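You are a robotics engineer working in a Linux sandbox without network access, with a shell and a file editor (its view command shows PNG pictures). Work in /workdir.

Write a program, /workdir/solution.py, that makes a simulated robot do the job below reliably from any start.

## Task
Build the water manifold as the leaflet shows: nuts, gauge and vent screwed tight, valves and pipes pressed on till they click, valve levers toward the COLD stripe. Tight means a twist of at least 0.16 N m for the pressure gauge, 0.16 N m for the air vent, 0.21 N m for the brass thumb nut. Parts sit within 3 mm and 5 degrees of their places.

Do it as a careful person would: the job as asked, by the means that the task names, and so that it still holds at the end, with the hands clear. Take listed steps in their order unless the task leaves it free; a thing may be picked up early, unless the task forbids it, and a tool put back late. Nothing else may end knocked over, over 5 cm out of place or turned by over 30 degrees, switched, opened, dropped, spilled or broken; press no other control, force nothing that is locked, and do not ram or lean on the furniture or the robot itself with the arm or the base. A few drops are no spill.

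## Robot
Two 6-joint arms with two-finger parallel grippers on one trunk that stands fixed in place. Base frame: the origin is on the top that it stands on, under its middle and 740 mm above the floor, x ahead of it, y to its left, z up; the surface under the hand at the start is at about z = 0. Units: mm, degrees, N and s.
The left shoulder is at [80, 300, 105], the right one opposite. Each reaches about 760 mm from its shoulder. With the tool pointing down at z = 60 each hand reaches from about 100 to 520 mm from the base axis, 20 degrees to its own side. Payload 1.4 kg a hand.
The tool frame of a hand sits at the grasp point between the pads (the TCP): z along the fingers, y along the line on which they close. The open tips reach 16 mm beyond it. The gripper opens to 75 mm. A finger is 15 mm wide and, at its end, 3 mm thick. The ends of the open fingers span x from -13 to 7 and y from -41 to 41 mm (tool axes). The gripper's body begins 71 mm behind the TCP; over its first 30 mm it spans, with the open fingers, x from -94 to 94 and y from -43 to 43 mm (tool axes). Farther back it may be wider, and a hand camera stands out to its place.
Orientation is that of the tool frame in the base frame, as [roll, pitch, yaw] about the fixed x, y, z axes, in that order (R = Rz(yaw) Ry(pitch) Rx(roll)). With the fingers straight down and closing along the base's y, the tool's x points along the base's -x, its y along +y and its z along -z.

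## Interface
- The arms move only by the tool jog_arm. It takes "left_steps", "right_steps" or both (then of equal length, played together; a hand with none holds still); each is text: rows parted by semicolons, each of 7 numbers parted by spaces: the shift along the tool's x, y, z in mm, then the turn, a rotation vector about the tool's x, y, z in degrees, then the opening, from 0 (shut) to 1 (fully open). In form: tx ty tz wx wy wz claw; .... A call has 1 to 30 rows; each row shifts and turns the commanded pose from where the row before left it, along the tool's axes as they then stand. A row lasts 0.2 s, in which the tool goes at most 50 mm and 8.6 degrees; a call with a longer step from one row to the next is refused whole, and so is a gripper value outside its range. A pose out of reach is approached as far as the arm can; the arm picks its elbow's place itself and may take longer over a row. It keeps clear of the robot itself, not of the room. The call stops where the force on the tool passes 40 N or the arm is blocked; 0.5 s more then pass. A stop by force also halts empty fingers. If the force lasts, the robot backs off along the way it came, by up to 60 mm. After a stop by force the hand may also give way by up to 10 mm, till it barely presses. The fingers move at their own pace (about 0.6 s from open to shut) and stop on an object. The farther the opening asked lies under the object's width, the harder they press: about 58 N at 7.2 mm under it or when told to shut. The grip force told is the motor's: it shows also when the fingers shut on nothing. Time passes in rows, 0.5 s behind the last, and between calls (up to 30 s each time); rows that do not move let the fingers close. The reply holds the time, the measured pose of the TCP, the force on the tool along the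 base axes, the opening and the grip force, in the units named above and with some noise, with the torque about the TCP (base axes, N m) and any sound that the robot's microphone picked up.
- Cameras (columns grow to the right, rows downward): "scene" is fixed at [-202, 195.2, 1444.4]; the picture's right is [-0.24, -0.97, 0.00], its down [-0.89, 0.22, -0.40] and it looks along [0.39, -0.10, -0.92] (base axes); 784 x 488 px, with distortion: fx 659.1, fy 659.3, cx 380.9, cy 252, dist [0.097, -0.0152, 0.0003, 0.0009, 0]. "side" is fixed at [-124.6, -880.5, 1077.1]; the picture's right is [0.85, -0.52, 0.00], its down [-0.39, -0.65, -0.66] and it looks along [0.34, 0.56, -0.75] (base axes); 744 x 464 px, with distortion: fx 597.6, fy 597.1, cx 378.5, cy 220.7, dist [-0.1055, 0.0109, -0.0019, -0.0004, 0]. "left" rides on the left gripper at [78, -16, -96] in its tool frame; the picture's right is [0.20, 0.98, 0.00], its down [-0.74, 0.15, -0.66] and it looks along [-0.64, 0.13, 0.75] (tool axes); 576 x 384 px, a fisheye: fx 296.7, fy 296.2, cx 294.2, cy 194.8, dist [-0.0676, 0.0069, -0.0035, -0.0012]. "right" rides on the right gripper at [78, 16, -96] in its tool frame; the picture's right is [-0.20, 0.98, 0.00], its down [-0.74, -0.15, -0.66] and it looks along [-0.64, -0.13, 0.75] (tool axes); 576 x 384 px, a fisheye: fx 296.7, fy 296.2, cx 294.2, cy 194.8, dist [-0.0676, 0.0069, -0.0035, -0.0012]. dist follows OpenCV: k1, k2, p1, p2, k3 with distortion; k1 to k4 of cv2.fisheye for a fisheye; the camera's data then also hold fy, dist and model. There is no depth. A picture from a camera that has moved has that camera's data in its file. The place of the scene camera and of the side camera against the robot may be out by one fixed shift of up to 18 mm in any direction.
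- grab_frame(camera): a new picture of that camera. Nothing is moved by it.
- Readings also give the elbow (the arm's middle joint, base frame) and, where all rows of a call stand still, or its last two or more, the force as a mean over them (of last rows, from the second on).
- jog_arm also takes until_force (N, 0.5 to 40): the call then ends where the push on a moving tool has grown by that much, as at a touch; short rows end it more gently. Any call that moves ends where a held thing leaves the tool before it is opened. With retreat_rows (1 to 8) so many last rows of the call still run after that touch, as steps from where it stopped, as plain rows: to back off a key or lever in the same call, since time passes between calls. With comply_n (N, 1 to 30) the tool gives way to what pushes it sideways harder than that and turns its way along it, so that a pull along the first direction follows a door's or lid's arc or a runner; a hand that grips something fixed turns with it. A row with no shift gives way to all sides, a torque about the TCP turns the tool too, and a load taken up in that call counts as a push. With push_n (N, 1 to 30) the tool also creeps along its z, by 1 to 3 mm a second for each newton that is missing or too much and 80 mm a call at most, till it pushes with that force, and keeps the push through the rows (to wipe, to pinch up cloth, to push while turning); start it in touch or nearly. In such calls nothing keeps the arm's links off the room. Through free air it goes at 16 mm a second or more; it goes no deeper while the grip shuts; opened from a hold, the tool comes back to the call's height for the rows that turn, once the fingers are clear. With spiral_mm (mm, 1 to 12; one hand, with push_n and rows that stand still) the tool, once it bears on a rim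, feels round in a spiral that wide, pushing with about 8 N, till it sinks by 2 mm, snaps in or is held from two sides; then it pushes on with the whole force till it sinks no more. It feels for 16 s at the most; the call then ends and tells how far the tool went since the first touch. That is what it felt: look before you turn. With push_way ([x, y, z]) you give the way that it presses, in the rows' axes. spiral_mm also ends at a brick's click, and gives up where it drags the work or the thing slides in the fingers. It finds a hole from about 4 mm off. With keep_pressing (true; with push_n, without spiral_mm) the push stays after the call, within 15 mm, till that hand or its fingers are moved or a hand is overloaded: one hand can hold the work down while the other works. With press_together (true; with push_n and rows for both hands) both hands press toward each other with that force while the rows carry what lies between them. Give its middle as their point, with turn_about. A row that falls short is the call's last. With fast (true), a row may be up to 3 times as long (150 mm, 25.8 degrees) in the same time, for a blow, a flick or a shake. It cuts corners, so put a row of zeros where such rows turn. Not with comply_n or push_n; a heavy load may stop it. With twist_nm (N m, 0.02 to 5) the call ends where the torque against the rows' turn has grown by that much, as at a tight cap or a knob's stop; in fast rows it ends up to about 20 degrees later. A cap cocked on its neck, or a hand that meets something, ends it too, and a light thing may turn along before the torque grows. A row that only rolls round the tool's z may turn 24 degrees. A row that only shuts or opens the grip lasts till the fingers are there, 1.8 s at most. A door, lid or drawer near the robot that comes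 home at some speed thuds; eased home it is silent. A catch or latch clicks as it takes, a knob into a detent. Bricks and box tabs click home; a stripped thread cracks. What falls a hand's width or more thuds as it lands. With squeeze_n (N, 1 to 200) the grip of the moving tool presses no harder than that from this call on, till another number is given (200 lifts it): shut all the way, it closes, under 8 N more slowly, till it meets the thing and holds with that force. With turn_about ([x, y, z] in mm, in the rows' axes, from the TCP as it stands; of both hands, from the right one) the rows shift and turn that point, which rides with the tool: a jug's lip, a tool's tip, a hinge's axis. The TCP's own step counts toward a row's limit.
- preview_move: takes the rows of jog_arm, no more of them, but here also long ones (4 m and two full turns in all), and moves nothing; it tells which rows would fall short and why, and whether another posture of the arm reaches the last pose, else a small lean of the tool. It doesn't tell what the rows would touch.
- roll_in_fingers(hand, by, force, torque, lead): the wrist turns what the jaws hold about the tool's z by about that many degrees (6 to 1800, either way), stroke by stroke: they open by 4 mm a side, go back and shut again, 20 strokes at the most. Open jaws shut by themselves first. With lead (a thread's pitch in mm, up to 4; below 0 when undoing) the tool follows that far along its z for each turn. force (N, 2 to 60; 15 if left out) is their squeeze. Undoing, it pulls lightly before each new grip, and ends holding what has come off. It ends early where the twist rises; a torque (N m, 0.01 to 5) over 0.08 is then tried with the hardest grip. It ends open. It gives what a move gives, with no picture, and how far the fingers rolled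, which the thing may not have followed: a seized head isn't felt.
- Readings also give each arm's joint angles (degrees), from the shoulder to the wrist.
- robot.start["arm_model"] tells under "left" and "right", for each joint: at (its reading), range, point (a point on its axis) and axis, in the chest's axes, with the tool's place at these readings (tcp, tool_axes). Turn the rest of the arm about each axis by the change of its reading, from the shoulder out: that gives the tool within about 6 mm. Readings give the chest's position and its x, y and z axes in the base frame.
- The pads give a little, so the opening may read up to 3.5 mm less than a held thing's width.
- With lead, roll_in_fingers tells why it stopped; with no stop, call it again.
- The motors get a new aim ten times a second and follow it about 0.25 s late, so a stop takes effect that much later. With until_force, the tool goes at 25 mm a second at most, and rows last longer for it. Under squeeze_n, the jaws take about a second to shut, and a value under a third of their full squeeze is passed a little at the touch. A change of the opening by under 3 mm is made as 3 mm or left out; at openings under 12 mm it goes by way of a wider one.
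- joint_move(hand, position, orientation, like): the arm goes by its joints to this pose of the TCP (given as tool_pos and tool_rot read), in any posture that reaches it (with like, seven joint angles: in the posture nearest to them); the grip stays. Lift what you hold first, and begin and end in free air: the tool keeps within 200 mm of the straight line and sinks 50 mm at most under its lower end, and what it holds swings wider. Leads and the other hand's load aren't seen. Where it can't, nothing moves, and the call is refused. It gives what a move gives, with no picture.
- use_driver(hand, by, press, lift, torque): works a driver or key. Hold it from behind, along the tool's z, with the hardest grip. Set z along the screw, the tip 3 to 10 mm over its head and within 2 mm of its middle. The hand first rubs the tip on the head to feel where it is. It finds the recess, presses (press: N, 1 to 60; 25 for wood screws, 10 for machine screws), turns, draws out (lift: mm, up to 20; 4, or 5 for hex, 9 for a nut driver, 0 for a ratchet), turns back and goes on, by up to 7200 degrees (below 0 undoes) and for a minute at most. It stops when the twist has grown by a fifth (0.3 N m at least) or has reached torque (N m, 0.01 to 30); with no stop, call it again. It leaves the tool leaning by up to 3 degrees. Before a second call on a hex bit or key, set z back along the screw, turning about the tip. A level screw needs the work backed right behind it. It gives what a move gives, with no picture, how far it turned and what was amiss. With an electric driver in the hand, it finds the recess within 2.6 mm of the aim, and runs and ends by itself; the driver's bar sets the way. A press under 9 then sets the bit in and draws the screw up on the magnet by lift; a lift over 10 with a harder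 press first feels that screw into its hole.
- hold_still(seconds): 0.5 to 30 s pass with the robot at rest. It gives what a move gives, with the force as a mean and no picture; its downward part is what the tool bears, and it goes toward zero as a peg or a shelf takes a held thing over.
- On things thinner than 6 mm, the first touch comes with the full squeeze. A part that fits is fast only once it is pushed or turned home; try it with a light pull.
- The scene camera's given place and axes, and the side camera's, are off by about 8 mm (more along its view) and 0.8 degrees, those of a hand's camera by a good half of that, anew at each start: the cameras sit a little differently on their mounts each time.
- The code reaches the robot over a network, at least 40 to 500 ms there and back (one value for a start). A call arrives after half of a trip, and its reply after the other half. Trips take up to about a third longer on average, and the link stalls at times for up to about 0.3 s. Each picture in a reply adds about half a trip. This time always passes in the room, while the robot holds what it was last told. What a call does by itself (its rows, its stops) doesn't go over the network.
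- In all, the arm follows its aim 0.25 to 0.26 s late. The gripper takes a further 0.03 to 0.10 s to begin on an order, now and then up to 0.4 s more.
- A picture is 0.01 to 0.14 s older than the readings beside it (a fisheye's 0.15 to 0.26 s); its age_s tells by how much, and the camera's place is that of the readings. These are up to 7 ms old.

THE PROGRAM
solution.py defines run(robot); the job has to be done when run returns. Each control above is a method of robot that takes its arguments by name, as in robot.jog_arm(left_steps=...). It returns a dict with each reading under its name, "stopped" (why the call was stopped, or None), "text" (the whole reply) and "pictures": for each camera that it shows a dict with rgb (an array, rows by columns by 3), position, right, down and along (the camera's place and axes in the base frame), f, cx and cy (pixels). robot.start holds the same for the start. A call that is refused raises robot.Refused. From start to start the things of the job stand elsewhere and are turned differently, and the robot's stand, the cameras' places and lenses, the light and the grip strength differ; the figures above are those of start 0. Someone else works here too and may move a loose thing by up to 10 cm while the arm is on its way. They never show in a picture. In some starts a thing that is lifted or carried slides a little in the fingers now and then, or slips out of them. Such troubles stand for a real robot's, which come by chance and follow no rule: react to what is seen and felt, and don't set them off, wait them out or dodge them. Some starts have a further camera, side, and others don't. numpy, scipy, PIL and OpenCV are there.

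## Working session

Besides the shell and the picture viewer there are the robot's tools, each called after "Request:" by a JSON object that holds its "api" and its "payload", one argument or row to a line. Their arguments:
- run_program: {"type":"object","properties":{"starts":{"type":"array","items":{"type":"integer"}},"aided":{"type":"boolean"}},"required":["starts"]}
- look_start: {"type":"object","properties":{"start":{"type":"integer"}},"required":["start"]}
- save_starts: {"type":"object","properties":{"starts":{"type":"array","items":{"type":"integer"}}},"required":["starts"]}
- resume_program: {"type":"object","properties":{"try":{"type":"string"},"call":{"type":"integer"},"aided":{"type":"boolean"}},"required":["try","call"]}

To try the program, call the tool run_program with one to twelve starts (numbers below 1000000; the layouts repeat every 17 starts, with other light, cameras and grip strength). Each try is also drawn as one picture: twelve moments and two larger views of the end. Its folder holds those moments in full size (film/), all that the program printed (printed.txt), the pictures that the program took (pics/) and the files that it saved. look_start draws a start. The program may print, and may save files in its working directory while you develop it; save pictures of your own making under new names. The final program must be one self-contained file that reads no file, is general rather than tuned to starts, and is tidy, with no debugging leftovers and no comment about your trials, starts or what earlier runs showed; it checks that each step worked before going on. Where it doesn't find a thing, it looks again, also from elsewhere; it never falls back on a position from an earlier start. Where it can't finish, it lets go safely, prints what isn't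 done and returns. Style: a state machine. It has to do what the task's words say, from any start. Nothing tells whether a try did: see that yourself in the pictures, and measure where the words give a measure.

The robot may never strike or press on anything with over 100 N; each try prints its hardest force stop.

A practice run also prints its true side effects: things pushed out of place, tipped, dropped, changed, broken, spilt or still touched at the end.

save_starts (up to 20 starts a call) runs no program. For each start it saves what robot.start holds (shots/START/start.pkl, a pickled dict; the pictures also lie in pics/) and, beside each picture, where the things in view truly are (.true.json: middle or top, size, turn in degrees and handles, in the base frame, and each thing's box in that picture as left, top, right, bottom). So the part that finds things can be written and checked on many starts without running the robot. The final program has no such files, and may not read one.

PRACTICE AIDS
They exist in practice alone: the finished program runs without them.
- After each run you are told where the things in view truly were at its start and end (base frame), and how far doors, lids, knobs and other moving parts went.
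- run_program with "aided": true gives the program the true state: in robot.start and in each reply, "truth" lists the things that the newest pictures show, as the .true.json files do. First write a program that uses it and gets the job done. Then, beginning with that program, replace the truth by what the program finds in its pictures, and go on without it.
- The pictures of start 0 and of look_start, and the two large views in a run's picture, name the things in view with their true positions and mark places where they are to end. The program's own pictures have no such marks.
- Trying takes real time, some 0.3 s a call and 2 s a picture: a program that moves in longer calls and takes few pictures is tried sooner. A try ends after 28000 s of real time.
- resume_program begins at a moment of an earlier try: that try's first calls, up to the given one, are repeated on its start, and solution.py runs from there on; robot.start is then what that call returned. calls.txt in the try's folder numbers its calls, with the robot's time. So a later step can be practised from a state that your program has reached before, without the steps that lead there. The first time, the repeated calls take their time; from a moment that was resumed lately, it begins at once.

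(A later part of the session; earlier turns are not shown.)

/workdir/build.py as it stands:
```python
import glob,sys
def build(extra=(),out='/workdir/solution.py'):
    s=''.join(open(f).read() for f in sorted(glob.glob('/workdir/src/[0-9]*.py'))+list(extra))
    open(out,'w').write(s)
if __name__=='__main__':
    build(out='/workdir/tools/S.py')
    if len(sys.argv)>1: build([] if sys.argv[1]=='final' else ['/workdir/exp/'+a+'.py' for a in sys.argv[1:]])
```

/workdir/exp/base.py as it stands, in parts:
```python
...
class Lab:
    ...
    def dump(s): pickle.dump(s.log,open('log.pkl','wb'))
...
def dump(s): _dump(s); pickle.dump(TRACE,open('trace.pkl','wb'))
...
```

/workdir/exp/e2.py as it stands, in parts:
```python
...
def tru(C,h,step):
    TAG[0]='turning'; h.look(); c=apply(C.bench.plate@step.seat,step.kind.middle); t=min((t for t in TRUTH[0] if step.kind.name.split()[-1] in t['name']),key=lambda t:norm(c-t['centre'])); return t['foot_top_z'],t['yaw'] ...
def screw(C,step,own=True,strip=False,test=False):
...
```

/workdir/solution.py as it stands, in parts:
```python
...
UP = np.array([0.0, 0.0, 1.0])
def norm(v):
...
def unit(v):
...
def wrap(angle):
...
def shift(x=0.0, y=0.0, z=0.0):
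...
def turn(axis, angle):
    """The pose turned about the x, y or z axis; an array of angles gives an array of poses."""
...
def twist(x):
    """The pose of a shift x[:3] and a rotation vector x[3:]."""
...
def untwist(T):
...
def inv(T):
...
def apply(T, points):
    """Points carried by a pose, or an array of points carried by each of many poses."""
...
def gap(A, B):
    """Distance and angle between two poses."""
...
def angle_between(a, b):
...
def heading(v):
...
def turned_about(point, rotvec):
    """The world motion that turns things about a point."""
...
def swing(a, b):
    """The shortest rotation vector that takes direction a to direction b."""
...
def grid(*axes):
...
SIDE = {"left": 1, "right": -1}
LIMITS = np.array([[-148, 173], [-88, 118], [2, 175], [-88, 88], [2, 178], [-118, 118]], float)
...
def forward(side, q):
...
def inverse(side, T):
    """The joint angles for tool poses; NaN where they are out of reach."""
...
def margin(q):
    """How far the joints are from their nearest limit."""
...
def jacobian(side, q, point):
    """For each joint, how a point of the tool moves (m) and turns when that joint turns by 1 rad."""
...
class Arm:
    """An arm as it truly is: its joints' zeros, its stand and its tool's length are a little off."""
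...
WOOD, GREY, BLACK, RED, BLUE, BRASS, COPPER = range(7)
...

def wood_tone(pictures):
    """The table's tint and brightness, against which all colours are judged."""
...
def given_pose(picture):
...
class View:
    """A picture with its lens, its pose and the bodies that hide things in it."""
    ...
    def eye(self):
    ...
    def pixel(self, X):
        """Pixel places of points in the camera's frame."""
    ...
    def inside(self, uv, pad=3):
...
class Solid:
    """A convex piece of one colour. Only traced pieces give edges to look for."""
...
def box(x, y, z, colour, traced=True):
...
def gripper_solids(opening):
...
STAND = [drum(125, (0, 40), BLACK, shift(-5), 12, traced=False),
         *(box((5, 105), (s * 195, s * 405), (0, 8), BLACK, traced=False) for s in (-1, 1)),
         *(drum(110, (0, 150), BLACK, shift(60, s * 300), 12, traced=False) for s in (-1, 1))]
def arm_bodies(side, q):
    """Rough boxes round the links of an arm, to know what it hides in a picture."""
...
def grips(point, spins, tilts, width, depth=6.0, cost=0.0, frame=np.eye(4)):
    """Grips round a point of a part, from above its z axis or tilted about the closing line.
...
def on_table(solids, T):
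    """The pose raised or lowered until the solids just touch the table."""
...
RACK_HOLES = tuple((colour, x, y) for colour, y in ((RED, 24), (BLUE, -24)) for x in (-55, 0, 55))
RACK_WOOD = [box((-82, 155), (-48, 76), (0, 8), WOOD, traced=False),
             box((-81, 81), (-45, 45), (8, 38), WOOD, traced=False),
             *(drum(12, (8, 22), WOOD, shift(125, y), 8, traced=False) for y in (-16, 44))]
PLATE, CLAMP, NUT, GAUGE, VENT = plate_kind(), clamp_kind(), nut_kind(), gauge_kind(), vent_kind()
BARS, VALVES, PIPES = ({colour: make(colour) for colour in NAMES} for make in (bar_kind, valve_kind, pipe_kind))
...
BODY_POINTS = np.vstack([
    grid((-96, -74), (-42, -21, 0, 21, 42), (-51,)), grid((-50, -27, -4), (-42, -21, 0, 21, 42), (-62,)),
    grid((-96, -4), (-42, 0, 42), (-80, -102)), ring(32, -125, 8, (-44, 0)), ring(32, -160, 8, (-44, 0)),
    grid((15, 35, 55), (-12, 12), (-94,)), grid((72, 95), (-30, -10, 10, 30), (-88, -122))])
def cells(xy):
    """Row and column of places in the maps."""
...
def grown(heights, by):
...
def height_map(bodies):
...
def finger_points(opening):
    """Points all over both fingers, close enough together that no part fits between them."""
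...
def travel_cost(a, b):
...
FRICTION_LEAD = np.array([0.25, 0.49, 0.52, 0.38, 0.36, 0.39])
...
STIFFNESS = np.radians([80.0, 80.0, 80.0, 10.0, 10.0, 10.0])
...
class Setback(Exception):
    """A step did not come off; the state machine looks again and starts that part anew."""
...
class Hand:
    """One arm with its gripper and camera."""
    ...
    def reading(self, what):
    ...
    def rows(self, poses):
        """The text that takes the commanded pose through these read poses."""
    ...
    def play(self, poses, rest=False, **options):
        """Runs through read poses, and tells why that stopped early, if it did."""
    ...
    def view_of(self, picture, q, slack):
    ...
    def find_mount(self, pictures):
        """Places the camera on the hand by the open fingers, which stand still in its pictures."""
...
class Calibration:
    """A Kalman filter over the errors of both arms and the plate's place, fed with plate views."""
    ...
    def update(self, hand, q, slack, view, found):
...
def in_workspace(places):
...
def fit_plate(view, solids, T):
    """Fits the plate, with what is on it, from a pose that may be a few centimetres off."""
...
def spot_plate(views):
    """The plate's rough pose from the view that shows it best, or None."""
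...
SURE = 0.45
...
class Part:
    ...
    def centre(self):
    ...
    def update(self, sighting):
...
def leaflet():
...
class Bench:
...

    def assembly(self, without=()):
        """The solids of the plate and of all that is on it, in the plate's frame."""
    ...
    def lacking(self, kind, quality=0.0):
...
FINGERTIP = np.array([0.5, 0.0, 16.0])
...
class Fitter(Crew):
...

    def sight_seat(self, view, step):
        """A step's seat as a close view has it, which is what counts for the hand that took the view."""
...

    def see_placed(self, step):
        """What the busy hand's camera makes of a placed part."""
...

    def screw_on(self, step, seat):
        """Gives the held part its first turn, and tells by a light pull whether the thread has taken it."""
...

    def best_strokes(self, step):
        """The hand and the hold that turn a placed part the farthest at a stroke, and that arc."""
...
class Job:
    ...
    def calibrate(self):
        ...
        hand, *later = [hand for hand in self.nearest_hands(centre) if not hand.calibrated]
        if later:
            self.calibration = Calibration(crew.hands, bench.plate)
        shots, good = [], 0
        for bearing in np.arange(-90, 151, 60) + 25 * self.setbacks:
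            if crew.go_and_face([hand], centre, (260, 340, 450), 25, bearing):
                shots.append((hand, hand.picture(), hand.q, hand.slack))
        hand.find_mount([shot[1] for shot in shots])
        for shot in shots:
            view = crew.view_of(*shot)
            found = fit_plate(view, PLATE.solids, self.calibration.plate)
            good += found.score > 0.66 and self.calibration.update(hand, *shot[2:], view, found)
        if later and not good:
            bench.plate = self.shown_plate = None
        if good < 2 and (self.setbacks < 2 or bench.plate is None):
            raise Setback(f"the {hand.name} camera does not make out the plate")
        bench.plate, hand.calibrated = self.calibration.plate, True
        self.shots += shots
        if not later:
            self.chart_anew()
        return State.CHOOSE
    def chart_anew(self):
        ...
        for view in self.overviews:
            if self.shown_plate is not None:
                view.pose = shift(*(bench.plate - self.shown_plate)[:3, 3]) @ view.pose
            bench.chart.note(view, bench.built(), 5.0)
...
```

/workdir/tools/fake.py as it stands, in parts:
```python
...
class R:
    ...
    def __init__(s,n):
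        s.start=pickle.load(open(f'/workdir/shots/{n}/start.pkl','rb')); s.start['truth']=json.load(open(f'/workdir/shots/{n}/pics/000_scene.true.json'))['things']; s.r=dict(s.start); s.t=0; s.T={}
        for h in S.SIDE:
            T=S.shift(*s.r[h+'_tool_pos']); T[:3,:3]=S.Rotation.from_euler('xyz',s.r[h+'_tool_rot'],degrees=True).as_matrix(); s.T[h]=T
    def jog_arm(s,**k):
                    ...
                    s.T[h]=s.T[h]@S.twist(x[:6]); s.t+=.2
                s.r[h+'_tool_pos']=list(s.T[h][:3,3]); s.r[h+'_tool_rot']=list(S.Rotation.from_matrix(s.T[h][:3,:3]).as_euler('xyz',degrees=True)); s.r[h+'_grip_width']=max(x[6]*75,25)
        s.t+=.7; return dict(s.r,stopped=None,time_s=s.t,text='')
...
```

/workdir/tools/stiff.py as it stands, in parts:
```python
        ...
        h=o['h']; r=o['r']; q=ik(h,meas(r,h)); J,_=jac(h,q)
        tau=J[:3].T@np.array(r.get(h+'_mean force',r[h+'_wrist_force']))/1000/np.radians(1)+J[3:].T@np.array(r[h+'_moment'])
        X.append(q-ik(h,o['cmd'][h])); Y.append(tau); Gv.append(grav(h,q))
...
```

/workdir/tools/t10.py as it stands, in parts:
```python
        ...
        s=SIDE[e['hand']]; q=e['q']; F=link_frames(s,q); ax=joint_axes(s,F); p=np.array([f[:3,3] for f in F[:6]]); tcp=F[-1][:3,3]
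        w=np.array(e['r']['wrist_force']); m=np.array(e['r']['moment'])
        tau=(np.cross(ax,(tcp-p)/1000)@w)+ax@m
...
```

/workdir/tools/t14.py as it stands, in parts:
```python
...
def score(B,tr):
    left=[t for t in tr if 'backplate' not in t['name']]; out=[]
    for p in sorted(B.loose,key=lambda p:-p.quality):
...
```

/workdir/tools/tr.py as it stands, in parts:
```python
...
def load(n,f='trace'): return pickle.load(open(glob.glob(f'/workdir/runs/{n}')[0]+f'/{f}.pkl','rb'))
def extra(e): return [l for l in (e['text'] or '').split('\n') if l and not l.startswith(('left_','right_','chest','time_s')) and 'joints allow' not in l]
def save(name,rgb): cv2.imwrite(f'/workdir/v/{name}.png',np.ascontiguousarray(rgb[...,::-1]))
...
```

View /workdir/v/a.png

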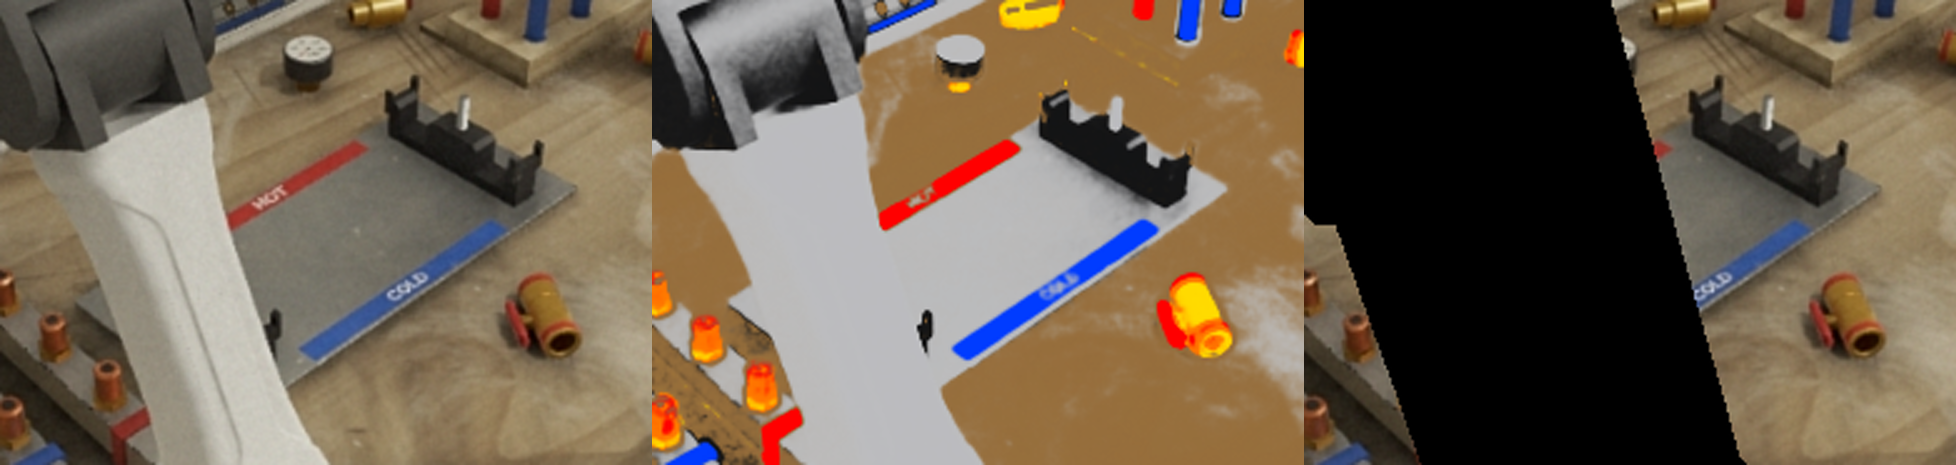

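```bash
cd /workdir && python - <<'E'
import sys; sys.path.insert(0,'tools')
from ed import *
cut('12','''        if later:
            self.calibration = Calibration(crew.hands, bench.plate)
        shots, good''','''        bench.plate, hand.calibrated =''','''        shots, good = [], 0
        for bearing in np.arange(-90, 151, 60) + 25 * self.setbacks:
            if crew.go_and_face([hand], centre, (260, 340, 450), 25, bearing):
                shots.append((hand, hand.picture(), hand.q, hand.slack))
        hand.find_mount([shot[1] for shot in shots])
        if later:
            bench.plate = spot_plate(crew.view_of(*shot) for shot in shots[::2])
            if bench.plate is None:
                raise Setback("the plate is not where it seemed to be")
            self.calibration = Calibration(crew.hands, bench.plate)
        for shot in shots:
            view = crew.view_of(*shot)
            found = fit_plate(view, PLATE.solids, self.calibration.plate)
            good += found.score > 0.66 and self.calibration.update(hand, *shot[2:], view, found)
        if good < 2 and self.setbacks < 2:
            raise Setback(f"the {hand.name} camera does not make out the plate")
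''')
sub('12','''            if self.shown_plate is not None:
''','''            if self.shown_plate is not None and gap(self.shown_plate, bench.plate)[0] < 60:
''')
E
cat > exp/lab.py <<'E'


import pickle, os, re, traceback, resource
np.set_printoptions(precision=1,suppress=True,linewidth=200)
NOW=[0.0]; TRUTH=[None]; PICS=[0]; JOB=[None]
def say(*a):
    with open('say.txt','a') as f: print(f'[{NOW[0]:.0f}]',*a,file=f)
def put(name,e):
    with open(name+'.pkl','ab') as f: pickle.dump(e,f)
def remark(r): return [l for l in (r.get('text') or '').split('\n') if l and not l.startswith(('left_','right_','chest','time_s')) and 'joints allow' not in l]
def startno():
    m=re.search(r'start(\d+)',os.getcwd()); return int(m.group(1)) if m else int(os.environ.get('START',0))
def after(cls,name):
    def deco(f):
        old=getattr(cls,name)
        def new(s,*a,**k):
            r=old(s,*a,**k); f(s,r,*a,**k); return r
        setattr(cls,name,new)
    return deco
def r1(x): return np.round(np.asarray(x,float),1).tolist()
def caller():
    return [f.name for f in traceback.extract_stack()[:-2] if f.name not in ('new','run','<module>','play','steer','wrapped','logged')][-5:]
@after(Hand,'note')
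def _(s,_r,reply):
    NOW[0]=reply['time_s']; rm=remark(reply)
    put('trace',dict(hand=s.name,aim=s.aim,q=s.q,tool=s.tool,opening=s.opening,r={k[len(s.name)+1:]:v for k,v in reply.items() if k.startswith(s.name)},t=NOW[0],text=rm,stopped=reply['stopped'],by=caller()))
    if reply['stopped'] or any('heard' in l for l in rm): say('   !',caller()[-3:],' | '.join(rm)[:160])
LAST=[None]
def flush():
    if LAST[0] is not None: put('log',LAST[0]); LAST[0]=None
def picture(s):
    if not s.rested: s.play([s.aim])
    g=s.robot.grab_frame(camera=s.name); p=g['pictures'][s.name]; TRUTH[0]=g.get('truth') or TRUTH[0]; flush(); PICS[0]+=1; B=JOB[0].bench; h=JOB[0].crew.hold
    LAST[0]=dict(n=PICS[0],tag=' '.join(caller()[-3:]),hand=s.name,pic=p,q=s.q,slack=s.slack,width=s.width,truth=TRUTH[0],tool=s.tool,mount=s.mount,tone=s.tone,t=NOW[0],bodies=[],
        plate=B.plate,rack=B.rack,loose=[(x.kind.name,x.pose,x.quality,x.hole) for x in B.loose],steps=[(x.placed,x.fast,x.turned) for x in B.steps],hold=h and (h.part.kind.name,h.grasp,h.score),step=JOB[0].step and B.steps.index(JOB[0].step))
    return p
Hand.picture=picture
KINDS=[PLATE,CLAMP,NUT,GAUGE,VENT,*BARS.values(),*VALVES.values(),*PIPES.values()]
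_fit=fit; FITS=[]
def fit(view,solids,T,*a,**k):
    f=_fit(view,solids,T,*a,**k); name=next((k.name for k in KINDS if k.solids is solids),'assembly'); FITS.append((name,round(f.score,2),f.count)); del FITS[:-4]
    if LAST[0] and view.rgb is LAST[0]['pic']['rgb']: LAST[0]['bodies'].append((name,f.pose,f.score,f.count))
    return f
def logged(name):
    old=getattr(Job,name)
    def wrapped(s):
        c=time.process_time(); JOB[0]=s
        if name not in ('choose','search'): say(name.upper(),(f'{s.bench.steps.index(s.step)}:{s.step.kind.name}' if s.step else ''),(r1(s.part.centre),round(s.part.quality,2)) if s.part and name in ('pick','inspect') else '')
        try: return old(s)
        except Exception as e:
            say('  ##',type(e).__name__,e,'' if isinstance(e,Setback) else traceback.format_exc()); raise
        finally:
            if time.process_time()-c>8 and not os.environ.get('START'): say('   cpu',round(time.process_time()-c))
    setattr(Job,name,wrapped)
for _s in State:
    if _s is not State.END: logged(_s.name.lower())
@after(Calibration,'update')
def _(s,r,hand,q,slack,view,found):
    if not r or found.score<.75: say('   calib',hand.name,r,round(found.score,2))
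@after(Job,'chart_anew')
def _(s,r): say('   plate',r1(s.calibration.state[24:]),'errors',r1(s.calibration.state[:24])); stock(s.bench)
def stock(B): say('   stock',', '.join(f'{p.kind.name} {p.centre.round().astype(int).tolist()} {p.quality:.2f}' for p in B.loose if not p.hole),'| rack',B.rack is not None)
@after(Job,'search')
def _(s,r):
    say('SEARCH',s.crew.busy.name,'lacking',[k.name for k in KINDS[1:] if s.bench.lacking(k,SURE)>0],'->',r.name)
    if r is not State.CHOOSE or not any(s.bench.lacking(k,SURE)>0 for k in KINDS[1:]): stock(s.bench)
@after(Route,'pick')
def _(s,r,busy):
    if r: t=s.part.pose@r[1]@s.kind.grips[r[2]]; say('   route',r[0].name,'grip',r[2],'tilt',round(tilt_of(t)),'finish',round(min(s.finish[r[0]][r[2]],999)),'onward',round(min(s.onward[r[0]][r[2]],999)))
@after(Route,'put')
def _(s,r,*a,**k):
    if r[0] is not None: say('   stop at',r1(r[0][0][:3,3]))
_feel=Crew.feel
def feel(s,view):
    g=s.hold.grasp; _feel(s,view); m=s.hold.part.kind.middle; say(f'   #{PICS[0]} feel {s.hold.score:.2f}',r1(apply(s.hold.grasp,m)-apply(g,m)),r1(untwist(s.hold.grasp@inv(g))[3:]))
Crew.feel=feel
@after(Crew,'take')
def _(s,r,hand,part,*a): say(f'   #{PICS[0]} took q{part.quality:.2f}',r1(part.centre),'width',hand.width,'F',r1(hand.reading('wrist_force')))
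@after(Fitter,'sight_seat')
def _(s,r,view,step): say(f'   #{PICS[0]} seat',FITS[-2 if step.carrier else -1:],r1(untwist(inv(s.bench.plate@step.seat)@r)))
@after(Fitter,'see_placed')
def _(s,r,step):
    say(f'   placed? fit {r[0].fit.score:.2f} n{r[0].fit.count} share {r[0].share:.2f} vis {r[0].visible:.2f}',r1(r[1]),'turned',round(step.turned),'fast',step.fast)
    if TRUTH[0]:
        P=[t for t in TRUTH[0] if 'backplate' in t['name']]; ts=[t for t in TRUTH[0] if step.kind.name.split()[-1] in t['name']]
        if P and ts:
            c=apply(s.bench.plate@step.seat,step.kind.middle); t=min(ts,key=lambda t:norm(c-t['centre'])); T=shift(*P[0]['centre'][:2])@turn('z',P[0]['yaw'])
            say('   truth',t['name'],r1(apply(inv(T),t['centre'])),round(wrap(t['yaw']-P[0]['yaw'])),t['tilt'],t['foot_top_z'],'plate',P[0]['centre'][:2],P[0]['yaw'])
@after(Groping,'missed')
def _(s,r,offset):
    c=JOB[0].crew; say('   peck',r1(FOOT[0]),'tilt',round(tilt_of(c.hold.hand.tool)),'F',r1(c.hold.hand.reading('wrist_force')))
FOOT=[None]
@after(Fitter,'foot')
def _(s,r,seat): FOOT[0]=r
@after(Fitter,'lay')
def _(s,r,step,seat): say('   laid',r,r1(FOOT[0]))
@after(Hand,'exert')
def _(s,r,forces,point,**k): say('   exert',round(-forces[-1][2]),'tool',r1(s.tool[:3,3]),'F',r1(s.reading('wrist_force')))
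@after(Fitter,'press')
def _(s,r,step,seat): say('   pressed',step.fast,r1(s.foot(seat)))
@after(Fitter,'thumb')
def _(s,r,step): say('   thumbed',step.fast)
@after(Fitter,'screw_on')
def _(s,r,step,seat): say('   screwed on',s.hold.span,r1(s.foot(seat)))
@after(Fitter,'best_strokes')
def _(s,r,step): say('   strokes',r[0].name,'tilt',round(tilt_of(r[1])),'span',r[3])
@after(Hand,'sweep')
def _(s,r,tools,push=0,**k):
    if push: say('   stroke lag',round(wrap(heading(s.tool[:3,1])-heading(tools[-1][:3,1])),1),'off',r1((s.tool-tools[-1])[:3,3]),'w',s.width,'turned',round(JOB[0].step.turned),'M',s.reading('moment')[2])
@after(Hand,'wring')
def _(s,r,centre,torque): say(f'   wring {torque:.2f} gave {r[0]:.1f} left {r[1]:.2f} M',s.reading('moment')[2])
@after(Job,'finish')
def _(s,r): flush(); say('END cpu',round(time.process_time()),'MB',resource.getrusage(0).ru_maxrss//1024,'pics',PICS[0])
E
cat > tools/world.py <<'E'
"offline stand-in for the sim: python world.py START [troubles]"
import pickle,numpy as np,json,sys,importlib.util,os,time,cv2,shutil
N=int(sys.argv[1]); os.environ['START']=str(N); TROUBLE=len(sys.argv)>2 and sys.argv[2]=='t'
D=f'/workdir/off/{N}'; shutil.rmtree(D,ignore_errors=True); os.makedirs(D); shutil.copy('/workdir/solution.py',D); os.chdir(D)
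spec=importlib.util.spec_from_file_location('sol',D+'/solution.py'); S=importlib.util.module_from_spec(spec); sys.modules['sol']=S; spec.loader.exec_module(S)
from sol import *
rng=np.random.default_rng(N)
RGB=np.array([[121,97,70],[135,122,106],[30,26,22],[135,44,36],[46,64,118],[125,86,28],[100,47,20],[190,176,158],[70,64,58]],np.float32)
def report(*a): S.say('   WORLD',*a)
class Thing:
    def __init__(s,kind,pose,hole=None): s.kind,s.pose,s.hole,s.step,s.turned,s.snapped,s.torque=kind,pose,hole,None,0.,False,0.; s.snap=rng.uniform(14,30)
    @property
    def rise(s):
        j=s.step.joint
        return 0. if j.way=='lay' else 1.3*max(s.turns-s.turned/360,0) if j.way=='screw' else 0. if s.snapped else 2.
def tpose(t,z=0): return shift(*t['centre'][:2],z)@turn('z',t['yaw'])
LEAF={0:(555,-135,295,720),1:(570,-145,290,720),5:(560,-55,380,760),13:(545,-215,215,650)}
class R:
    class Refused(Exception): pass
    def __init__(s,n):
        s.start=pickle.load(open(f'/workdir/shots/{n}/start.pkl','rb')); truth=json.load(open(f'/workdir/shots/{n}/pics/000_scene.true.json'))['things']
        s.r=dict(s.start); s.t=0; s.things=[]; s.steps=leaflet(); s.seen=set(); s.cpu=time.process_time(); s.fixed=[]; s.calls=0
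        for t in truth:
            m=t['name']; c=RED if 'red' in m.split() else BLUE; z=max(t['foot_top_z'][0],0)
            if 'backplate' in m: s.plate=tpose(t)
            elif 'pipe' in m: s.rack=tpose(t)@shift(55,-24); s.things+=[Thing(PIPES[c],s.rack@shift(x,y,8),1) for c,x,y in RACK_HOLES]
            elif 'manifold bar' in m: s.things.append(Thing(BARS[c],tpose(t)@shift(-9.2)))
            elif 'clamp' in m:
                T=turn('y',t['tilt']) if t['tilt']>30 else turn('x',t['tilt']); T=shift(*t['centre'])@turn('z',t['yaw'])@T@shift(z=-6); s.things.append(Thing(CLAMP,T))
                if z>5: s.fixed.append(([box((-60,60),(-90,90),(0,z),WOOD)],tpose(t)))
            elif 'nut' in m: s.things.append(Thing(NUT,tpose(t)))
            elif 'gauge' in m: s.things.append(Thing(GAUGE,tpose(t,z)@GAUGE.rests[2*(t['tilt']>90)]))
            elif 'vent' in m: s.things.append(Thing(VENT,shift(*t['centre'])@turn('z',t['yaw']+90)@turn('y',t['tilt'])@shift(z=-27.5)))
            elif 'valve' in m: s.things.append(Thing(VALVES[c],tpose(t)@shift(-6)@turn('z',90)@VALVES[c].rests[1]))
        pts=np.vstack([apply(t.pose,t.kind.hull) for t in s.things]+[apply(s.plate,PLATE.hull),apply(s.rack,RACK_WOOD[0].points)])
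        best=max(((min(pts[np.abs(pts[:,1]-y)<225,0].max(),600)*-1-abs(y-60)*.02,y) for y in range(-200,300,20)))
        x,y0,y1,yw=LEAF.get(n,(max(545,-best[0]+10),best[1]-212,best[1]+212,max(pts[:,1].max()+70,420))); s.yw=yw
        s.fixed+=[([Solid([(x+k*187+d,y,k*300) for k in (0,1) for y in (y0,y1) for d in (0,8+(1-k)*180)],7)],np.eye(4)),(RACK_WOOD,s.rack),(PLATE.solids,s.plate)]
        s.H={}
        for h,side in SIDE.items():
            T=shift(*s.r[h+'_tool_pos']); T[:3,:3]=Rotation.from_euler('xyz',s.r[h+'_tool_rot'],degrees=True).as_matrix(); p=s.start['pictures'][h]
            H=s.H[h]=type('H',(),{})(); H.side,H.aim,H.q,H.w,H.squeeze,H.slack,H.held,H.name=side,T,inverse(side,T),75.,58.,0.,None,h; H.qa=H.q
            H.arm=Arm(side,Arm.USUAL+Arm.SPREAD*rng.normal(0,.9,12)); H.mount=inv(T)@given_pose(p); H.true_mount=H.mount@twist(rng.normal(0,1,6)*[2,2,2,.2,.2,.2]); H.cmd=75.
        s.rays={}; s.pics0={k:dict(v) for k,v in s.start['pictures'].items()}
        s.start=dict(s.start,pictures={k:s.grab_frame(k)['pictures'][k] for k in ('scene','left','right')})
    def bodies(s): return s.fixed+[(t.kind.solids,t.pose) for t in s.things]
    def tool(s,H,q=None): return H.arm.tool(H.q if q is None else q,H.slack)
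    def grab_frame(s,camera):
        c0=time.process_time(); p=dict(s.pics0[camera]); H=s.H.get(camera); pose=s.tool(H)@H.true_mount if H else shift(5,-8,6)@given_pose(p)
        if camera not in s.rays:
            v=View(p,np.eye(4),np.array([.2,-.28,4.6])); uv=np.moveaxis(np.indices(p['rgb'].shape[:2])[::-1],0,-1); s.rays[camera]=v,v.rays(uv.astype(float)).astype(np.float32),v.inside(uv,-1)
        v,rays,ins=s.rays[camera]; eye=pose[:3,3]; d=rays@pose[:3,:3].T.astype(np.float32); depth=-eye[2]/np.minimum(d[...,2],-1e-4); P=eye+d*depth[...,None]
        im=RGB[np.where((P[...,0]>800)|(P[...,0]<-120)|(P[...,1]>s.yw)|(P[...,1]<s.yw-1600),8,0)]
        bodies=s.bodies()+[(STAND,np.eye(4))]
        for G in s.H.values():
            bodies.append((gripper_solids(round(G.w)),s.tool(G))); bodies+=arm_bodies(G.side,G.q)[:2 if G is H else 6]
        for solids,T in bodies:
            seen=inv(pose)@T; o=inv(seen)[:3,3]
            for so in solids:
                X=apply(seen,np.vstack(so.pieces)); X=X[X[:,2]>.05*norm(X)]
                if not len(X): continue
                uv=v.pixel(X); (a,b),(c,e)=np.maximum(uv.min(0)-6,0).astype(int),np.maximum(uv.max(0)+7,0).astype(int); r=rays[b:e,a:c]
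                if not r.size: continue
                slope=r@(so.planes[:,:3]@seen[:3,:3].T).T.astype(np.float32); slope[slope==0]=1e-9; t=-(so.planes[:,:3]@o+so.planes[:,3]).astype(np.float32)/slope; en=np.where(slope>0,-1e9,t); k=en.argmax(-1); en=en.max(-1)
                hit=(en<np.where(slope>0,t,1e9).min(-1))&(en>0)&(en<depth[b:e,a:c]); depth[b:e,a:c][hit]=en[hit]
                im[b:e,a:c][hit]=RGB[so.colour]*(.88+.12*(so.planes[:,:3]@T[2,:3])[k[hit]])[:,None]
        im=cv2.GaussianBlur(im*ins[...,None],(0,0),.8)+rng.standard_normal(im.shape,np.float32)*2; p['rgb']=im.clip(0,255).astype(np.uint8)
        if H: G=forward(H.side,H.q)@H.mount; p.update(position=G[:3,3],right=G[:3,0],down=G[:3,1],along=G[:3,2])
        s.t+=.4; s.cpu+=time.process_time()-c0; return dict(pictures={camera:p})
    def seat_for(s,th,pose):
        for st in s.steps:
            if st.kind is th.kind and not any(o.step is st for o in s.things if o is not th):
                seat=s.plate@st.seat; rel=inv(seat)@pose@th.kind.symmetries; rel=rel[rel[:,2,2]>.97]
                if not len(rel): continue
                L={'b':128,'c':0}.get(th.kind.name.split()[-1][0],0); e=norm(apply(rel,[(L,0,0),(-L,0,0)])[...,:2]-[(L,0),(-L,0)]).max(1)+1e-4*np.abs(heading(rel[:,:3,0])); k=e.argmin()
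                if L: e[k]=max(np.abs(apply(rel[k],[(L,0,0),(-L,0,0)])[:,1]).max(),abs(rel[k,0,3])*.7)
                if e[k]<12: return st,e[k],rel[k],th.kind.symmetries[k] if len(rel)==len(th.kind.symmetries) else None
        return None
    def move(s,H,qa):
        th=H.held; fr=FRICTION_LEAD*(1+rng.normal(0,.06,6)); q0=H.q; heard=[]
        J=jacobian(H.side,q0+H.arm.zeros,apply(H.grasp,th.kind.middle) if th else FINGERTIP)
        def at(f,m=0): a=qa+(J[:,2]*(f-(th.kind.weight if th else 0))+J[:,5]*m)/STIFFNESS; return np.clip(q0,a-fr,a+fr)
        def solve(g,lo,hi):
            for _ in range(14): mid=(lo+hi)/2; lo,hi=(mid,hi) if g(mid)<0 else (lo,mid)
            return hi
        f=m=0.; floor=None; top=None; T0=s.tool(H)
        if th:
            if th.step is None:
                near=s.seat_for(th,T0@H.grasp)
                if near:
                    st,e,rel,_=near; nxt=s.seat_for(th,s.tool(H,at(0))@H.grasp)
                    if nxt and nxt[2][2,3]<st.joint.entry-2.5 and rel[2,3]>st.joint.entry-3 and min(e,nxt[1])<st.joint.play+.2:
                        th.step=st; th.turns=st.joint.turns+rng.uniform(-.3,.3); th.turned=0.; report('in',th.kind.name,round(e,1))
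                        if th.kind in VALVES.values() and abs(heading(rel[:3,0]))>4: report('YAW',heading(rel[:3,0]))
                    elif rel[2,3]>st.joint.entry-6: floor=st.seat[2,3]+st.joint.entry-2.5
            feet=lambda q: apply(s.tool(H,q)@H.grasp,[(0,0,0),th.kind.middle*UP*2])[:,2].min()
            if th.step:
                floor=th.step.seat[2,3]+th.rise-2
                if th.turned>100 or th.snapped: top=floor+3.5
                if th.step.joint.way=='screw':
                    ang=lambda q: th.turned+wrap(heading(T0[:3,1])-heading(s.tool(H,q)[:3,1])); tq=lambda q: max(ang(q)-th.turns*360,0)*.03
                    if tq(at(0))>0:
                        m=min(solve(lambda m:m-tq(at(0,m)),0,3),H.squeeze*H.w*.5e-3); th.torque=max(th.torque,m); th.turned=th.turns*360+th.torque/.03
                    else: th.turned=max(ang(at(0)),0)
            elif floor is None: floor=-1.5+(8 if th.hole else 0); feet=lambda q: apply(s.tool(H,q)@H.grasp,th.kind.hull)[:,2].min()
        elif H.w<5:
            tip=apply(T0,FINGERTIP); feet=lambda q: apply(s.tool(H,q),FINGERTIP)[2]
            th2=next((o for o in s.things if o.step and norm(o.pose[:2,3]-tip[:2])<9 and abs(tip[2]-o.pose[2,3]-o.kind.top)<12),None)
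            if th2: floor=th2.pose[2,3]+th2.kind.top
        if floor is not None and feet(at(0,m))<floor: f=solve(lambda f:feet(at(f,m))-floor,0,120)
        if top is not None and feet(at(0,m))>top: f=solve(lambda f:feet(at(f,m))-top,-120,0)
        o=th or (H.w<5 and floor is not None and th2)
        if o and o.step and o.step.joint.way=='press' and not o.snapped and f>o.snap: o.snapped=True; heard.append('snap'); o.pose=shift(z=-2)@o.pose
        q=at(f,m); H.slack=float(np.clip(H.slack-(q[0]-q0[0])/Arm.PLAY[0],-1,1)); H.q=q; H.f=f
        if th:
            th.pose=s.tool(H)@H.grasp
            if th.step and not th.snapped and th.turned<100 and feet(q)>th.step.seat[2,3]+th.step.joint.entry+1: th.step=None
            if th.hole and th.pose[2,3]>40: th.hole=None
        for k in np.linspace(0,1,int(travel_cost(q0,q)/12)+2)[1:]: s.collide(H,q0+(q-q0)*k)
        return heard
    def collide(s,H,q):
        T=s.tool(H,q); groups=[('fingers',apply(T,finger_points(round(H.w)))),('body',apply(T,BODY_POINTS))]
        if H.held and not H.held.step and not H.held.hole and not s.seat_for(H.held,T@H.grasp): groups.append(('load',apply(T@H.grasp,H.held.kind.hull)))
        for what,P in groups:
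            if P[:,2].min()<-2.5-2*(what=='load'): s.once(what,'table',P[:,2].min())
            if P[:,1].max()>s.yw+30: s.once(what,'wall',0)
            for name,solids,B,rad in [('fixed%d'%k,*b,400) for k,b in enumerate(s.fixed)]+[(t.kind.name,t.kind.solids,t.pose,t.kind.radius*2) for t in s.things if t is not H.held]:
                if rad<400 and norm(P[0]-B[:3,3])>rad+200: continue
                X=apply(inv(B),P)
                for so in solids:
                    Y=X[norm(X-so.middle)<so.radius]
                    if len(Y):
                        d=-(Y@so.planes[:,:3].T+so.planes[:,3]).max(1).min()
                        if d>1.5: s.once(what,name,d)
    def once(s,a,b,d):
        if (a,b,int(s.t/15)) not in s.seen: s.seen.add((a,b,int(s.t/15))); report('HIT',a,b,round(d,1),S.caller()[:-2])
    def grip(s,H,cmd):
        T=s.tool(H)
        if H.held and cmd>H.w+1: s.drop(H)
        if not H.held and cmd<H.w:
            for th in s.things:
                X=apply(inv(T)@th.pose,th.kind.skin.points if th.kind.radius<100 else grid(np.arange(-100,100,4.),(-12.4,12.4),(3,9,15,21,27))); X=X[(X[:,2]<16)&(X[:,2]>-25)&(X[:,0]<8)&(X[:,0]>-8-.7*(14-X[:,2]))&(np.abs(X[:,1])<H.w/2+3)]
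                if len(X)>3 and np.ptp(X[:,1])>max(cmd,6):
                    w=np.ptp(X[:,1]); mid=(X[:,1].max()+X[:,1].min())/2; H.held,H.w=th,w-1; H.grasp=shift(y=-mid)@inv(T)@th.pose
                    if abs(mid)>3.5: report('off-centre grip',th.kind.name,round(mid,1))
                    return
        if not H.held: H.w=cmd
    def drop(s,H):
        th,H.held=H.held,None
        if th.step:
            seat=s.plate@th.step.seat; rel=inv(seat)@th.pose@th.kind.symmetries; rel=rel[rel[:,2,2].argsort()[::-1][:max(1,(rel[:,2,2]>.5).sum())]]; yaw=heading(rel[:,:3,0]); th.pose=seat@shift(z=th.rise)@turn('z',yaw[np.abs(yaw).argmin()]*(th.kind.radius<50)); return
        if th.hole: return
        low=apply(th.pose,th.kind.hull)[:,2].min(); T=th.pose
        if th.kind.round and abs(T[2,2])<.97: T=T@turn('z',heading(T[2,:2])+180)
        poses,rests=T@th.kind.symmetries,np.array(th.kind.rests[:th.kind.plain_rests]); le=angle_between(poses[:,None,2,:3],rests[:,2,:3])
        if th.kind is CLAMP: le[:,1]+=20
        i,j=np.unravel_index(le.argmin(),le.shape); c=apply(poses[i],th.kind.middle); T=turned_about(c,swing(poses[i,:3,:3]@rests[j,2,:3],UP))@poses[i]; th.pose=on_table(th.kind.solids,T)
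        if low>6:
            report('FELL',th.kind.name,round(low)); 
            for _ in range(300):
                T=shift(*rng.normal(0,50+_/3,2))@th.pose; P=apply(T,th.kind.hull)
                if grown(height_map([b for b in s.bodies() if b[1] is not th.pose]),5)[cells(P[:,:2])].max()<1: th.pose=T; break
    def jog_arm(s,fast=False,squeeze_n=None,twist_nm=None,**k):
        c0=time.process_time(); s.t+=c0-s.cpu; heard=[]; stopped=None; s.calls+=1
        (key,text),=k.items(); H=s.H[key[:-6]]; rows=np.array([r.split() for r in text.split(';')],float); m=3 if fast else 1
        assert len(rows)<=30 and np.isfinite(rows).all()
        if (norm(rows[:,:3])>50*m).any() or (norm(rows[:,3:6])>8.6*m).any() or rows[:,6].max()>1: report('REFUSED',norm(rows[:,:3]).max(),norm(rows[:,3:6]).max()); raise s.Refused('long step')
        if squeeze_n: H.squeeze=min(squeeze_n,58)
        for x in rows:
            if abs(x[6]*75-H.cmd)>.5: H.cmd=x[6]*75; s.grip(H,H.cmd); s.t+=.6*(not x[:6].any() or np.abs(x[:6]).max()<.01)
            H.aim=H.aim@twist(x[:6]); qa=inverse(H.side,H.aim)
            if margin(qa)<-.3: s.once('aim','unreachable',margin(qa)); qa=np.clip(np.where(np.isnan(qa),H.qa,qa),*LIMITS.T)
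            for u in (.5,1): heard+=s.move(H,H.qa+(qa-H.qa)*u)
            H.qa=qa; s.t+=.2
            if H.f>40: stopped='force'; H.aim,H.qa=forward(H.side,H.q),H.q; break
            if TROUBLE and H.held and not H.held.step and fast and rng.random()<.012:
                if rng.random()<.35: s.drop(H); H.w=0; stopped='the held thing left the tool'; H.aim,H.qa=forward(H.side,H.q),H.q; break
                x=rng.normal(0,1,6)*[2,0,2,0,5,0]; H.grasp=twist(x)@H.grasp; report('SLID',x)
        if TROUBLE and fast and not H.held and rng.random()<.05:
            th=min((t for t in s.things if not t.step and not t.hole),key=lambda t:norm(t.pose[:2,3]-s.tool(H)[:2,3]),default=None)
            for _ in range(30 if th else 0):
                T=shift(*unit(rng.normal(0,1,2))*rng.uniform(50,100))@th.pose; P=apply(T,th.kind.hull)
                if in_workspace(P).all() and grown(height_map([b for b in s.bodies() if b[1] is not th.pose]+[(gripper_solids(75),s.tool(H))]*int(s.tool(H)[2,3]<70)),8)[cells(P[:,:2])].max()<1: th.pose=T; report('MOVED',th.kind.name); break
        T=forward(H.side,H.q); h=H.name; s.t+=.7
        s.r.update({h+'_tool_pos':T[:3,3].round(1).tolist(),h+'_tool_rot':Rotation.from_matrix(T[:3,:3]).as_euler('xyz',degrees=True).round(1).tolist(),h+'_grip_width':round(H.w,1),h+'_wrist_force':[0,0,H.f]})
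        s.cpu=time.process_time(); return dict(s.r,stopped=stopped,time_s=s.t,text=(stopped or '')+'\n'+('heard: snap' if heard else ''))
r=R(N%17); t=time.time()
if os.environ.get('FROM'): exec(open('/workdir/tools/'+os.environ['FROM']).read())
else: S.run(r)
bad=[f'{t.kind.name}:{"loose" if not t.step else round(t.torque,2)}' for t in r.things if not t.step or t.step.joint.way=='press' and not t.snapped or t.torque<t.step.joint.torque]
txt=open('say.txt').read()
print(f'RESULT {N} robot {r.t:.0f}s calls {r.calls} real {time.time()-t:.0f}s bad {bad} setbacks {txt.count("##")} hits {txt.count("HIT")} stops {txt.count("stop at")} torques',[round(t.torque,2) for t in r.things if t.torque])
E
python build.py lab; cd tools; timeout 500 python world.py 0; head -150 ../off/0/say.txt | cut -c1-220
```

```text
Not done: the vent of panel 5 is not fast.
RESULT 0 robot 4079s calls 2816 real 228s bad [] setbacks 0 hits 4 stops 12 torques [0.45, 0.45, 0.36, 0.21]
[0] RISE  
[8] CALIBRATE  
[33] CALIBRATE  
[66]    plate [319.9, 36.0, -92.4] errors [-0.1, 0.6, -0.1, 0.4, 0.5, -0.1, -0.0, 0.1, 1.4, 0.2, -0.8, -1.3, -0.1, 0.8, -0.2, 2.8, 0.6, 1.6, 0.0, 0.1, 4.3, 0.6, 0.1, -1.1]
[66]    stock red bar [353, 292, 27] 0.58, red valve [485, -1, 11] 0.71, blue valve [138, -48, 11] 0.82, red valve [498, -80, 11] 0.75, gauge [317, -234, 17] 0.76, clamp [463, 120, 5] 0.73, blue bar [468, 352, 27] 0.49, 
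[76] SEARCH right lacking ['clamp', 'nut', 'red valve', 'blue valve'] -> CHOOSE
[86] SEARCH left lacking ['red valve', 'blue valve'] -> CHOOSE
[95] SEARCH left lacking ['red valve', 'blue valve'] -> CHOOSE
[99] SEARCH left lacking ['red valve', 'blue valve'] -> CHOOSE
[103] SEARCH left lacking ['red valve', 'blue valve'] -> CHOOSE
[108] SEARCH left lacking ['red valve', 'blue valve'] -> CHOOSE
[116] SEARCH right lacking ['red valve'] -> CHOOSE
[120] SEARCH right lacking [] -> CHOOSE
[120]    stock red bar [352, 293, 27] 0.76, red valve [486, 0, 11] 0.71, blue valve [139, -48, 11] 0.82, red valve [500, -79, 11] 0.75, gauge [319, -234, 18] 0.77, clamp [462, 121, 5] 0.76, blue bar [466, 353, 27] 0.80, 
[120] INSPECT 0:red bar ([351.6, 293.0, 26.9], np.float64(0.76))
[128] PICK 0:red bar ([351.8, 292.6, 27.0], np.float64(0.89))
[128]    route left grip 3 tilt 0 finish 1 onward 1
[140]    #20 took q0.94 [351.8, 292.7, 27.3] width 23.8 F [0.0, 0.0, 0.0]
[140] CARRY 0:red bar 
[140]    #21 feel 0.94 [0.3, -0.0, -0.1] [-0.0, -0.0, 0.1]
[140] ENTER 0:red bar 
[146]    #22 feel 0.94 [-0.0, 0.0, -0.0] [-0.0, -0.0, -0.0]
[146]    #22 seat [('assembly', 0.9, 286)] [0.1, 0.1, 0.1, -0.0, -0.0, -0.0]
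[148]    WORLD in red bar 0.3
[150]    peck [0.5, -0.0, 11.2] tilt 0 F [0.0, 0.0, 0.0]
[152]    laid True [0.2, -0.1, -1.8]
[156] CHECK 0:red bar 
[156]    #23 seat [('assembly', 0.86, 601)] [-0.2, -0.0, 0.2, -0.1, -0.1, 0.0]
[156]    placed? fit 0.95 n328 share 0.48 vis 0.70 [0.0, 0.1, -0.1, 0.1, -0.0, -0.0] turned 0 fast True
[156] INSPECT 1:blue bar ([466.3, 352.9, 27.4], np.float64(0.88))
[161] PICK 1:blue bar ([466.2, 352.9, 27.3], np.float64(0.88))
[161]    route left grip 3 tilt 0 finish 0 onward 0
[173]    #25 took q0.95 [466.2, 353.4, 27.4] width 23.8 F [0.0, 0.0, 0.0]
[173] CARRY 1:blue bar 
[173]    #26 feel 0.95 [0.4, -0.1, -0.2] [-0.0, -0.0, 0.1]
[173] ENTER 1:blue bar 
[179]    #27 feel 0.94 [0.0, 0.0, -0.0] [-0.0, 0.0, -0.0]
[179]    #27 seat [('assembly', 0.93, 632)] [0.0, 0.0, 0.3, -0.0, -0.1, 0.0]
[181]    WORLD in blue bar 0.8
[183]    peck [0.6, -0.1, 11.4] tilt 0 F [0.0, 0.0, 0.0]
[185]    laid True [0.1, -0.2, -1.8]
[189] CHECK 1:blue bar 
[189]    #28 seat [('assembly', 0.91, 709)] [0.0, -0.0, 0.4, -0.0, -0.2, -0.0]
[189]    placed? fit 0.96 n335 share 0.55 vis 0.70 [-0.0, 0.0, -0.0, 0.0, 0.0, -0.0] turned 0 fast True
[189] PICK 2:clamp ([352.1, 574.4, 10.8], np.float64(0.66))
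[189]    route left grip 4 tilt 6 finish 0 onward 0
[204]    #29 took q0.98 [351.6, 573.5, 11.7] width 20.9 F [0.0, 0.0, 0.0]
[204] CARRY 2:clamp 
[204]    #30 feel 0.98 [0.4, -0.1, -0.0] [0.4, -0.4, 0.0]
[204] ENTER 2:clamp 
[209]    #31 feel 0.98 [-0.0, 0.0, 0.1] [0.1, -0.0, 0.0]
[209]    #31 seat [('assembly', 0.95, 902)] [-0.4, -0.6, 0.0, 0.0, 0.1, 0.0]
[212]    WORLD in clamp 0.4
[214]    peck [0.0, 0.1, 10.9] tilt 1 F [0.0, 0.0, 0.0]
[215]    laid True [0.1, -0.1, -1.7]
[219] CHECK 2:clamp 
[219]    #32 seat [('assembly', 0.85, 1136)] [-0.1, -0.6, 0.1, -0.0, 0.0, 0.0]
[219]    placed? fit 0.98 n99 share 0.83 vis 1.00 [-0.0, 0.0, -0.0, -0.0, 0.0, -0.0] turned 0 fast True
[219] PICK 3:clamp ([461.9, 120.3, 5.8], np.float64(0.76))
[219]    route left grip 6 tilt 20 finish 2 onward 2
[233]    #33 took q0.98 [462.8, 120.0, 5.9] width 20.9 F [0.0, 0.0, 0.0]
[233] CARRY 3:clamp 
[233]    #34 feel 0.99 [-0.1, -0.0, -0.0] [0.0, -0.1, -0.0]
[233] ENTER 3:clamp 
[239]    #35 feel 0.97 [0.0, -0.0, -0.0] [0.0, 0.0, -0.0]
[239]    #35 seat [('assembly', 0.95, 881)] [-0.0, 1.0, 0.5, -0.0, 0.0, -0.0]
[242]    WORLD in clamp 0.3
[243]    peck [0.4, -0.1, 11.1] tilt 20 F [0.0, 0.0, 0.0]
[245]    laid True [0.1, 0.2, -0.9]
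[249] CHECK 3:clamp 
[249]    #36 seat [('assembly', 0.85, 1183)] [0.1, 0.4, 0.6, -0.1, 0.0, 0.0]
[249]    placed? fit 0.97 n90 share 0.78 vis 1.00 [-0.0, -0.1, 0.0, 0.0, -0.1, -0.0] turned 0 fast True
[249] PICK 4:nut ([497.7, 90.5, 7.0], np.float64(0.96))
[249]    route left grip 5 tilt 0 finish 0 onward 0
[254] PICK 4:nut ([497.4, 90.4, 7.1], np.float64(0.98))
[254]    route left grip 5 tilt 0 finish 0 onward 0
[272]    #38 took q0.98 [497.9, 90.5, 6.9] width 26.3 F [0.0, 0.0, 0.0]
[272] CARRY 4:nut 
[272]    #39 feel 0.95 [0.2, 0.0, -0.1] [-0.2, 0.2, -0.0]
[272] ENTER 4:nut 
[281]    #40 feel 0.92 [0.0, -0.0, -0.0] [-0.0, 0.1, -0.0]
[281]    #40 seat [('assembly', 0.95, 691)] [0.0, -0.9, -0.1, 0.0, 0.1, -0.0]
[284]    WORLD in nut 0.5
[285]    peck [1.9, -0.6, 5.8] tilt 1 F [0.0, 0.0, 1.3]
[292]    stroke lag 0.1 off [-0.8, 0.4, -2.2] w 26.3 turned 0 M -0.03
[293]    screwed on 205.0 [-2.7, 0.2, 8.5]
[297] CHECK 4:nut 
[297]    #41 seat [('assembly', 0.9, 823)] [0.2, -0.3, -0.1, -0.0, -0.1, -0.0]
[297]    placed? fit 0.96 n59 share 0.97 vis 1.00 [0.1, -0.0, 0.1, 0.1, 0.0, 0.1] turned 205 fast False
[297] FASTEN 4:nut 
[297]    strokes left tilt 0 span 205.0
[307]    #42 seat [('assembly', 0.9, 686)] [-0.0, -0.4, -0.0, -0.0, 0.1, -0.0]
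[319]    stroke lag 0.1 off [-1.1, 0.2, -3.0] w 26.3 turned 205 M -0.03
[331]    stroke lag 0.2 off [-1.3, 0.2, -3.1] w 26.2 turned 410 M -0.03
[343]    stroke lag 0.1 off [-0.8, -0.0, -2.4] w 26.3 turned 615 M -0.03
[355]    stroke lag 0.1 off [-1.1, 0.2, -2.4] w 26.3 turned 820 M -0.03
[368]    stroke lag 0.2 off [-1.3, 0.2, -2.8] w 26.2 turned 1025 M -0.03
[380]    stroke lag 0.2 off [-1.4, 0.5, -3.0] w 26.3 turned 1229 M -0.03
[392]    stroke lag 0.2 off [-1.1, 0.2, -2.4] w 26.3 turned 1434 M -0.03
[404]    stroke lag 0.1 off [-1.1, 0.1, -2.6] w 26.1 turned 1639 M -0.03
[412]    wring 0.46 gave 1.7 left 0.01 M -0.03
[412]    wring 0.46 gave 1.8 left -0.03 M -0.03
[413]    wring 0.46 gave 1.8 left 0.01 M -0.03
[420]    stroke lag 0.2 off [-1.2, 0.3, -2.6] w 26.3 turned 1849 M -0.03
[427]    wring 0.46 gave 1.7 left 0.02 M -0.03
[428]    wring 0.46 gave 1.8 left -0.00 M -0.03
[429]    wring 0.46 gave 1.8 left -0.01 M -0.03
[436]    stroke lag 1.4 off [-1.5, 1.1, -1.9] w 26.3 turned 2054 M -0.03
[443]    wring 0.46 gave 0.4 left 0.22 M -0.03
[444]    wring 0.46 gave 0.3 left 0.25 M -0.03
[445]    wring 0.46 gave 0.3 left 0.24 M -0.03
[446]    wring 0.46 gave 0.3 left 0.20 M -0.03
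[447]    wring 0.46 gave 0.2 left 0.23 M -0.03
[448]    wring 0.46 gave 0.1 left 0.23 M -0.03
[449]    wring 0.46 gave 0.1 left 0.23 M -0.03
[450]    wring 0.46 gave 0.1 left 0.26 M -0.03
[450]    wring 0.46 gave 0.1 left 0.22 M -0.03
[451]    wring 0.46 gave 0.0 left 0.26 M -0.03
[451]    WORLD HIT fingers fixed2 1.9 ['tighten', 'wring', 'jog_arm']
[452]    wring 0.46 gave 0.0 left 0.24 M -0.03
[453]    wring 0.46 gave 0.2 left 0.24 M -0.03
[454]    wring 0.46 gave 0.1 left 0.26 M -0.03
[455]    wring 0.46 gave 0.1 left 0.28 M -0.03
[456]    wring 0.46 gave 0.1 left 0.24 M -0.03
[457]    wring 0.46 gave 0.1 left 0.26 M -0.03
[458]    wring 0.46 gave 0.1 left 0.22 M -0.03
[459]    wring 0.46 gave 0.1 left 0.26 M -0.03
[460]    wring 0.46 gave 0.0 left 0.26 M -0.03
[460]    wring 0.46 gave 0.1 left 0.26 M -0.03
[461]    wring 0.46 gave -0.0 left 0.29 M -0.03
[462]    wring 0.46 gave -0.0 left 0.30 M -0.03
[463]    wring 0.46 gave 0.0 left 0.27 M -0.03
[464]    wring 0.46 gave 0.0 left 0.25 M -0.03
[465]    wring 0.46 gave 0.0 left 0.27 M -0.03
[466]    wring 0.46 gave -0.0 left 0.25 M -0.03
[467]    wring 0.46 gave 0.0 left 0.22 M -0.03
[468]    wring 0.46 gave -0.0 left 0.28 M -0.03
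[469]    wring 0.46 gave 0.0 left 0.26 M -0.03
[469]    wring 0.46 gave -0.0 left 0.26 M -0.03
[470]    wring 0.46 gave 0.0 left 0.26 M -0.03
[471]    wring 0.46 gave -0.0 left 0.24 M -0.03
[472]    wring 0.46 gave 0.0 left 0.23 M -0.03
[473]    wring 0.46 gave -0.0 left 0.23 M -0.03
[474]    wring 0.46 gave 0.0 left 0.26 M -0.03
[475]    wring 0.46 gave -0.0 left 0.27 M -0.03
[476]    wring 0.46 gave 0.1 left 0.23 M -0.03
[477]    wring 0.46 gave 0.0 left 0.25 M -0.03
[478]    wring 0.46 gave -0.0 left 0.23 M -0.03
[478]    wring 0.46 gave -0.0 left 0.23 M -0.03
[479]    wring 0.46 gave -0.1 left 0.25 M -0.03
```

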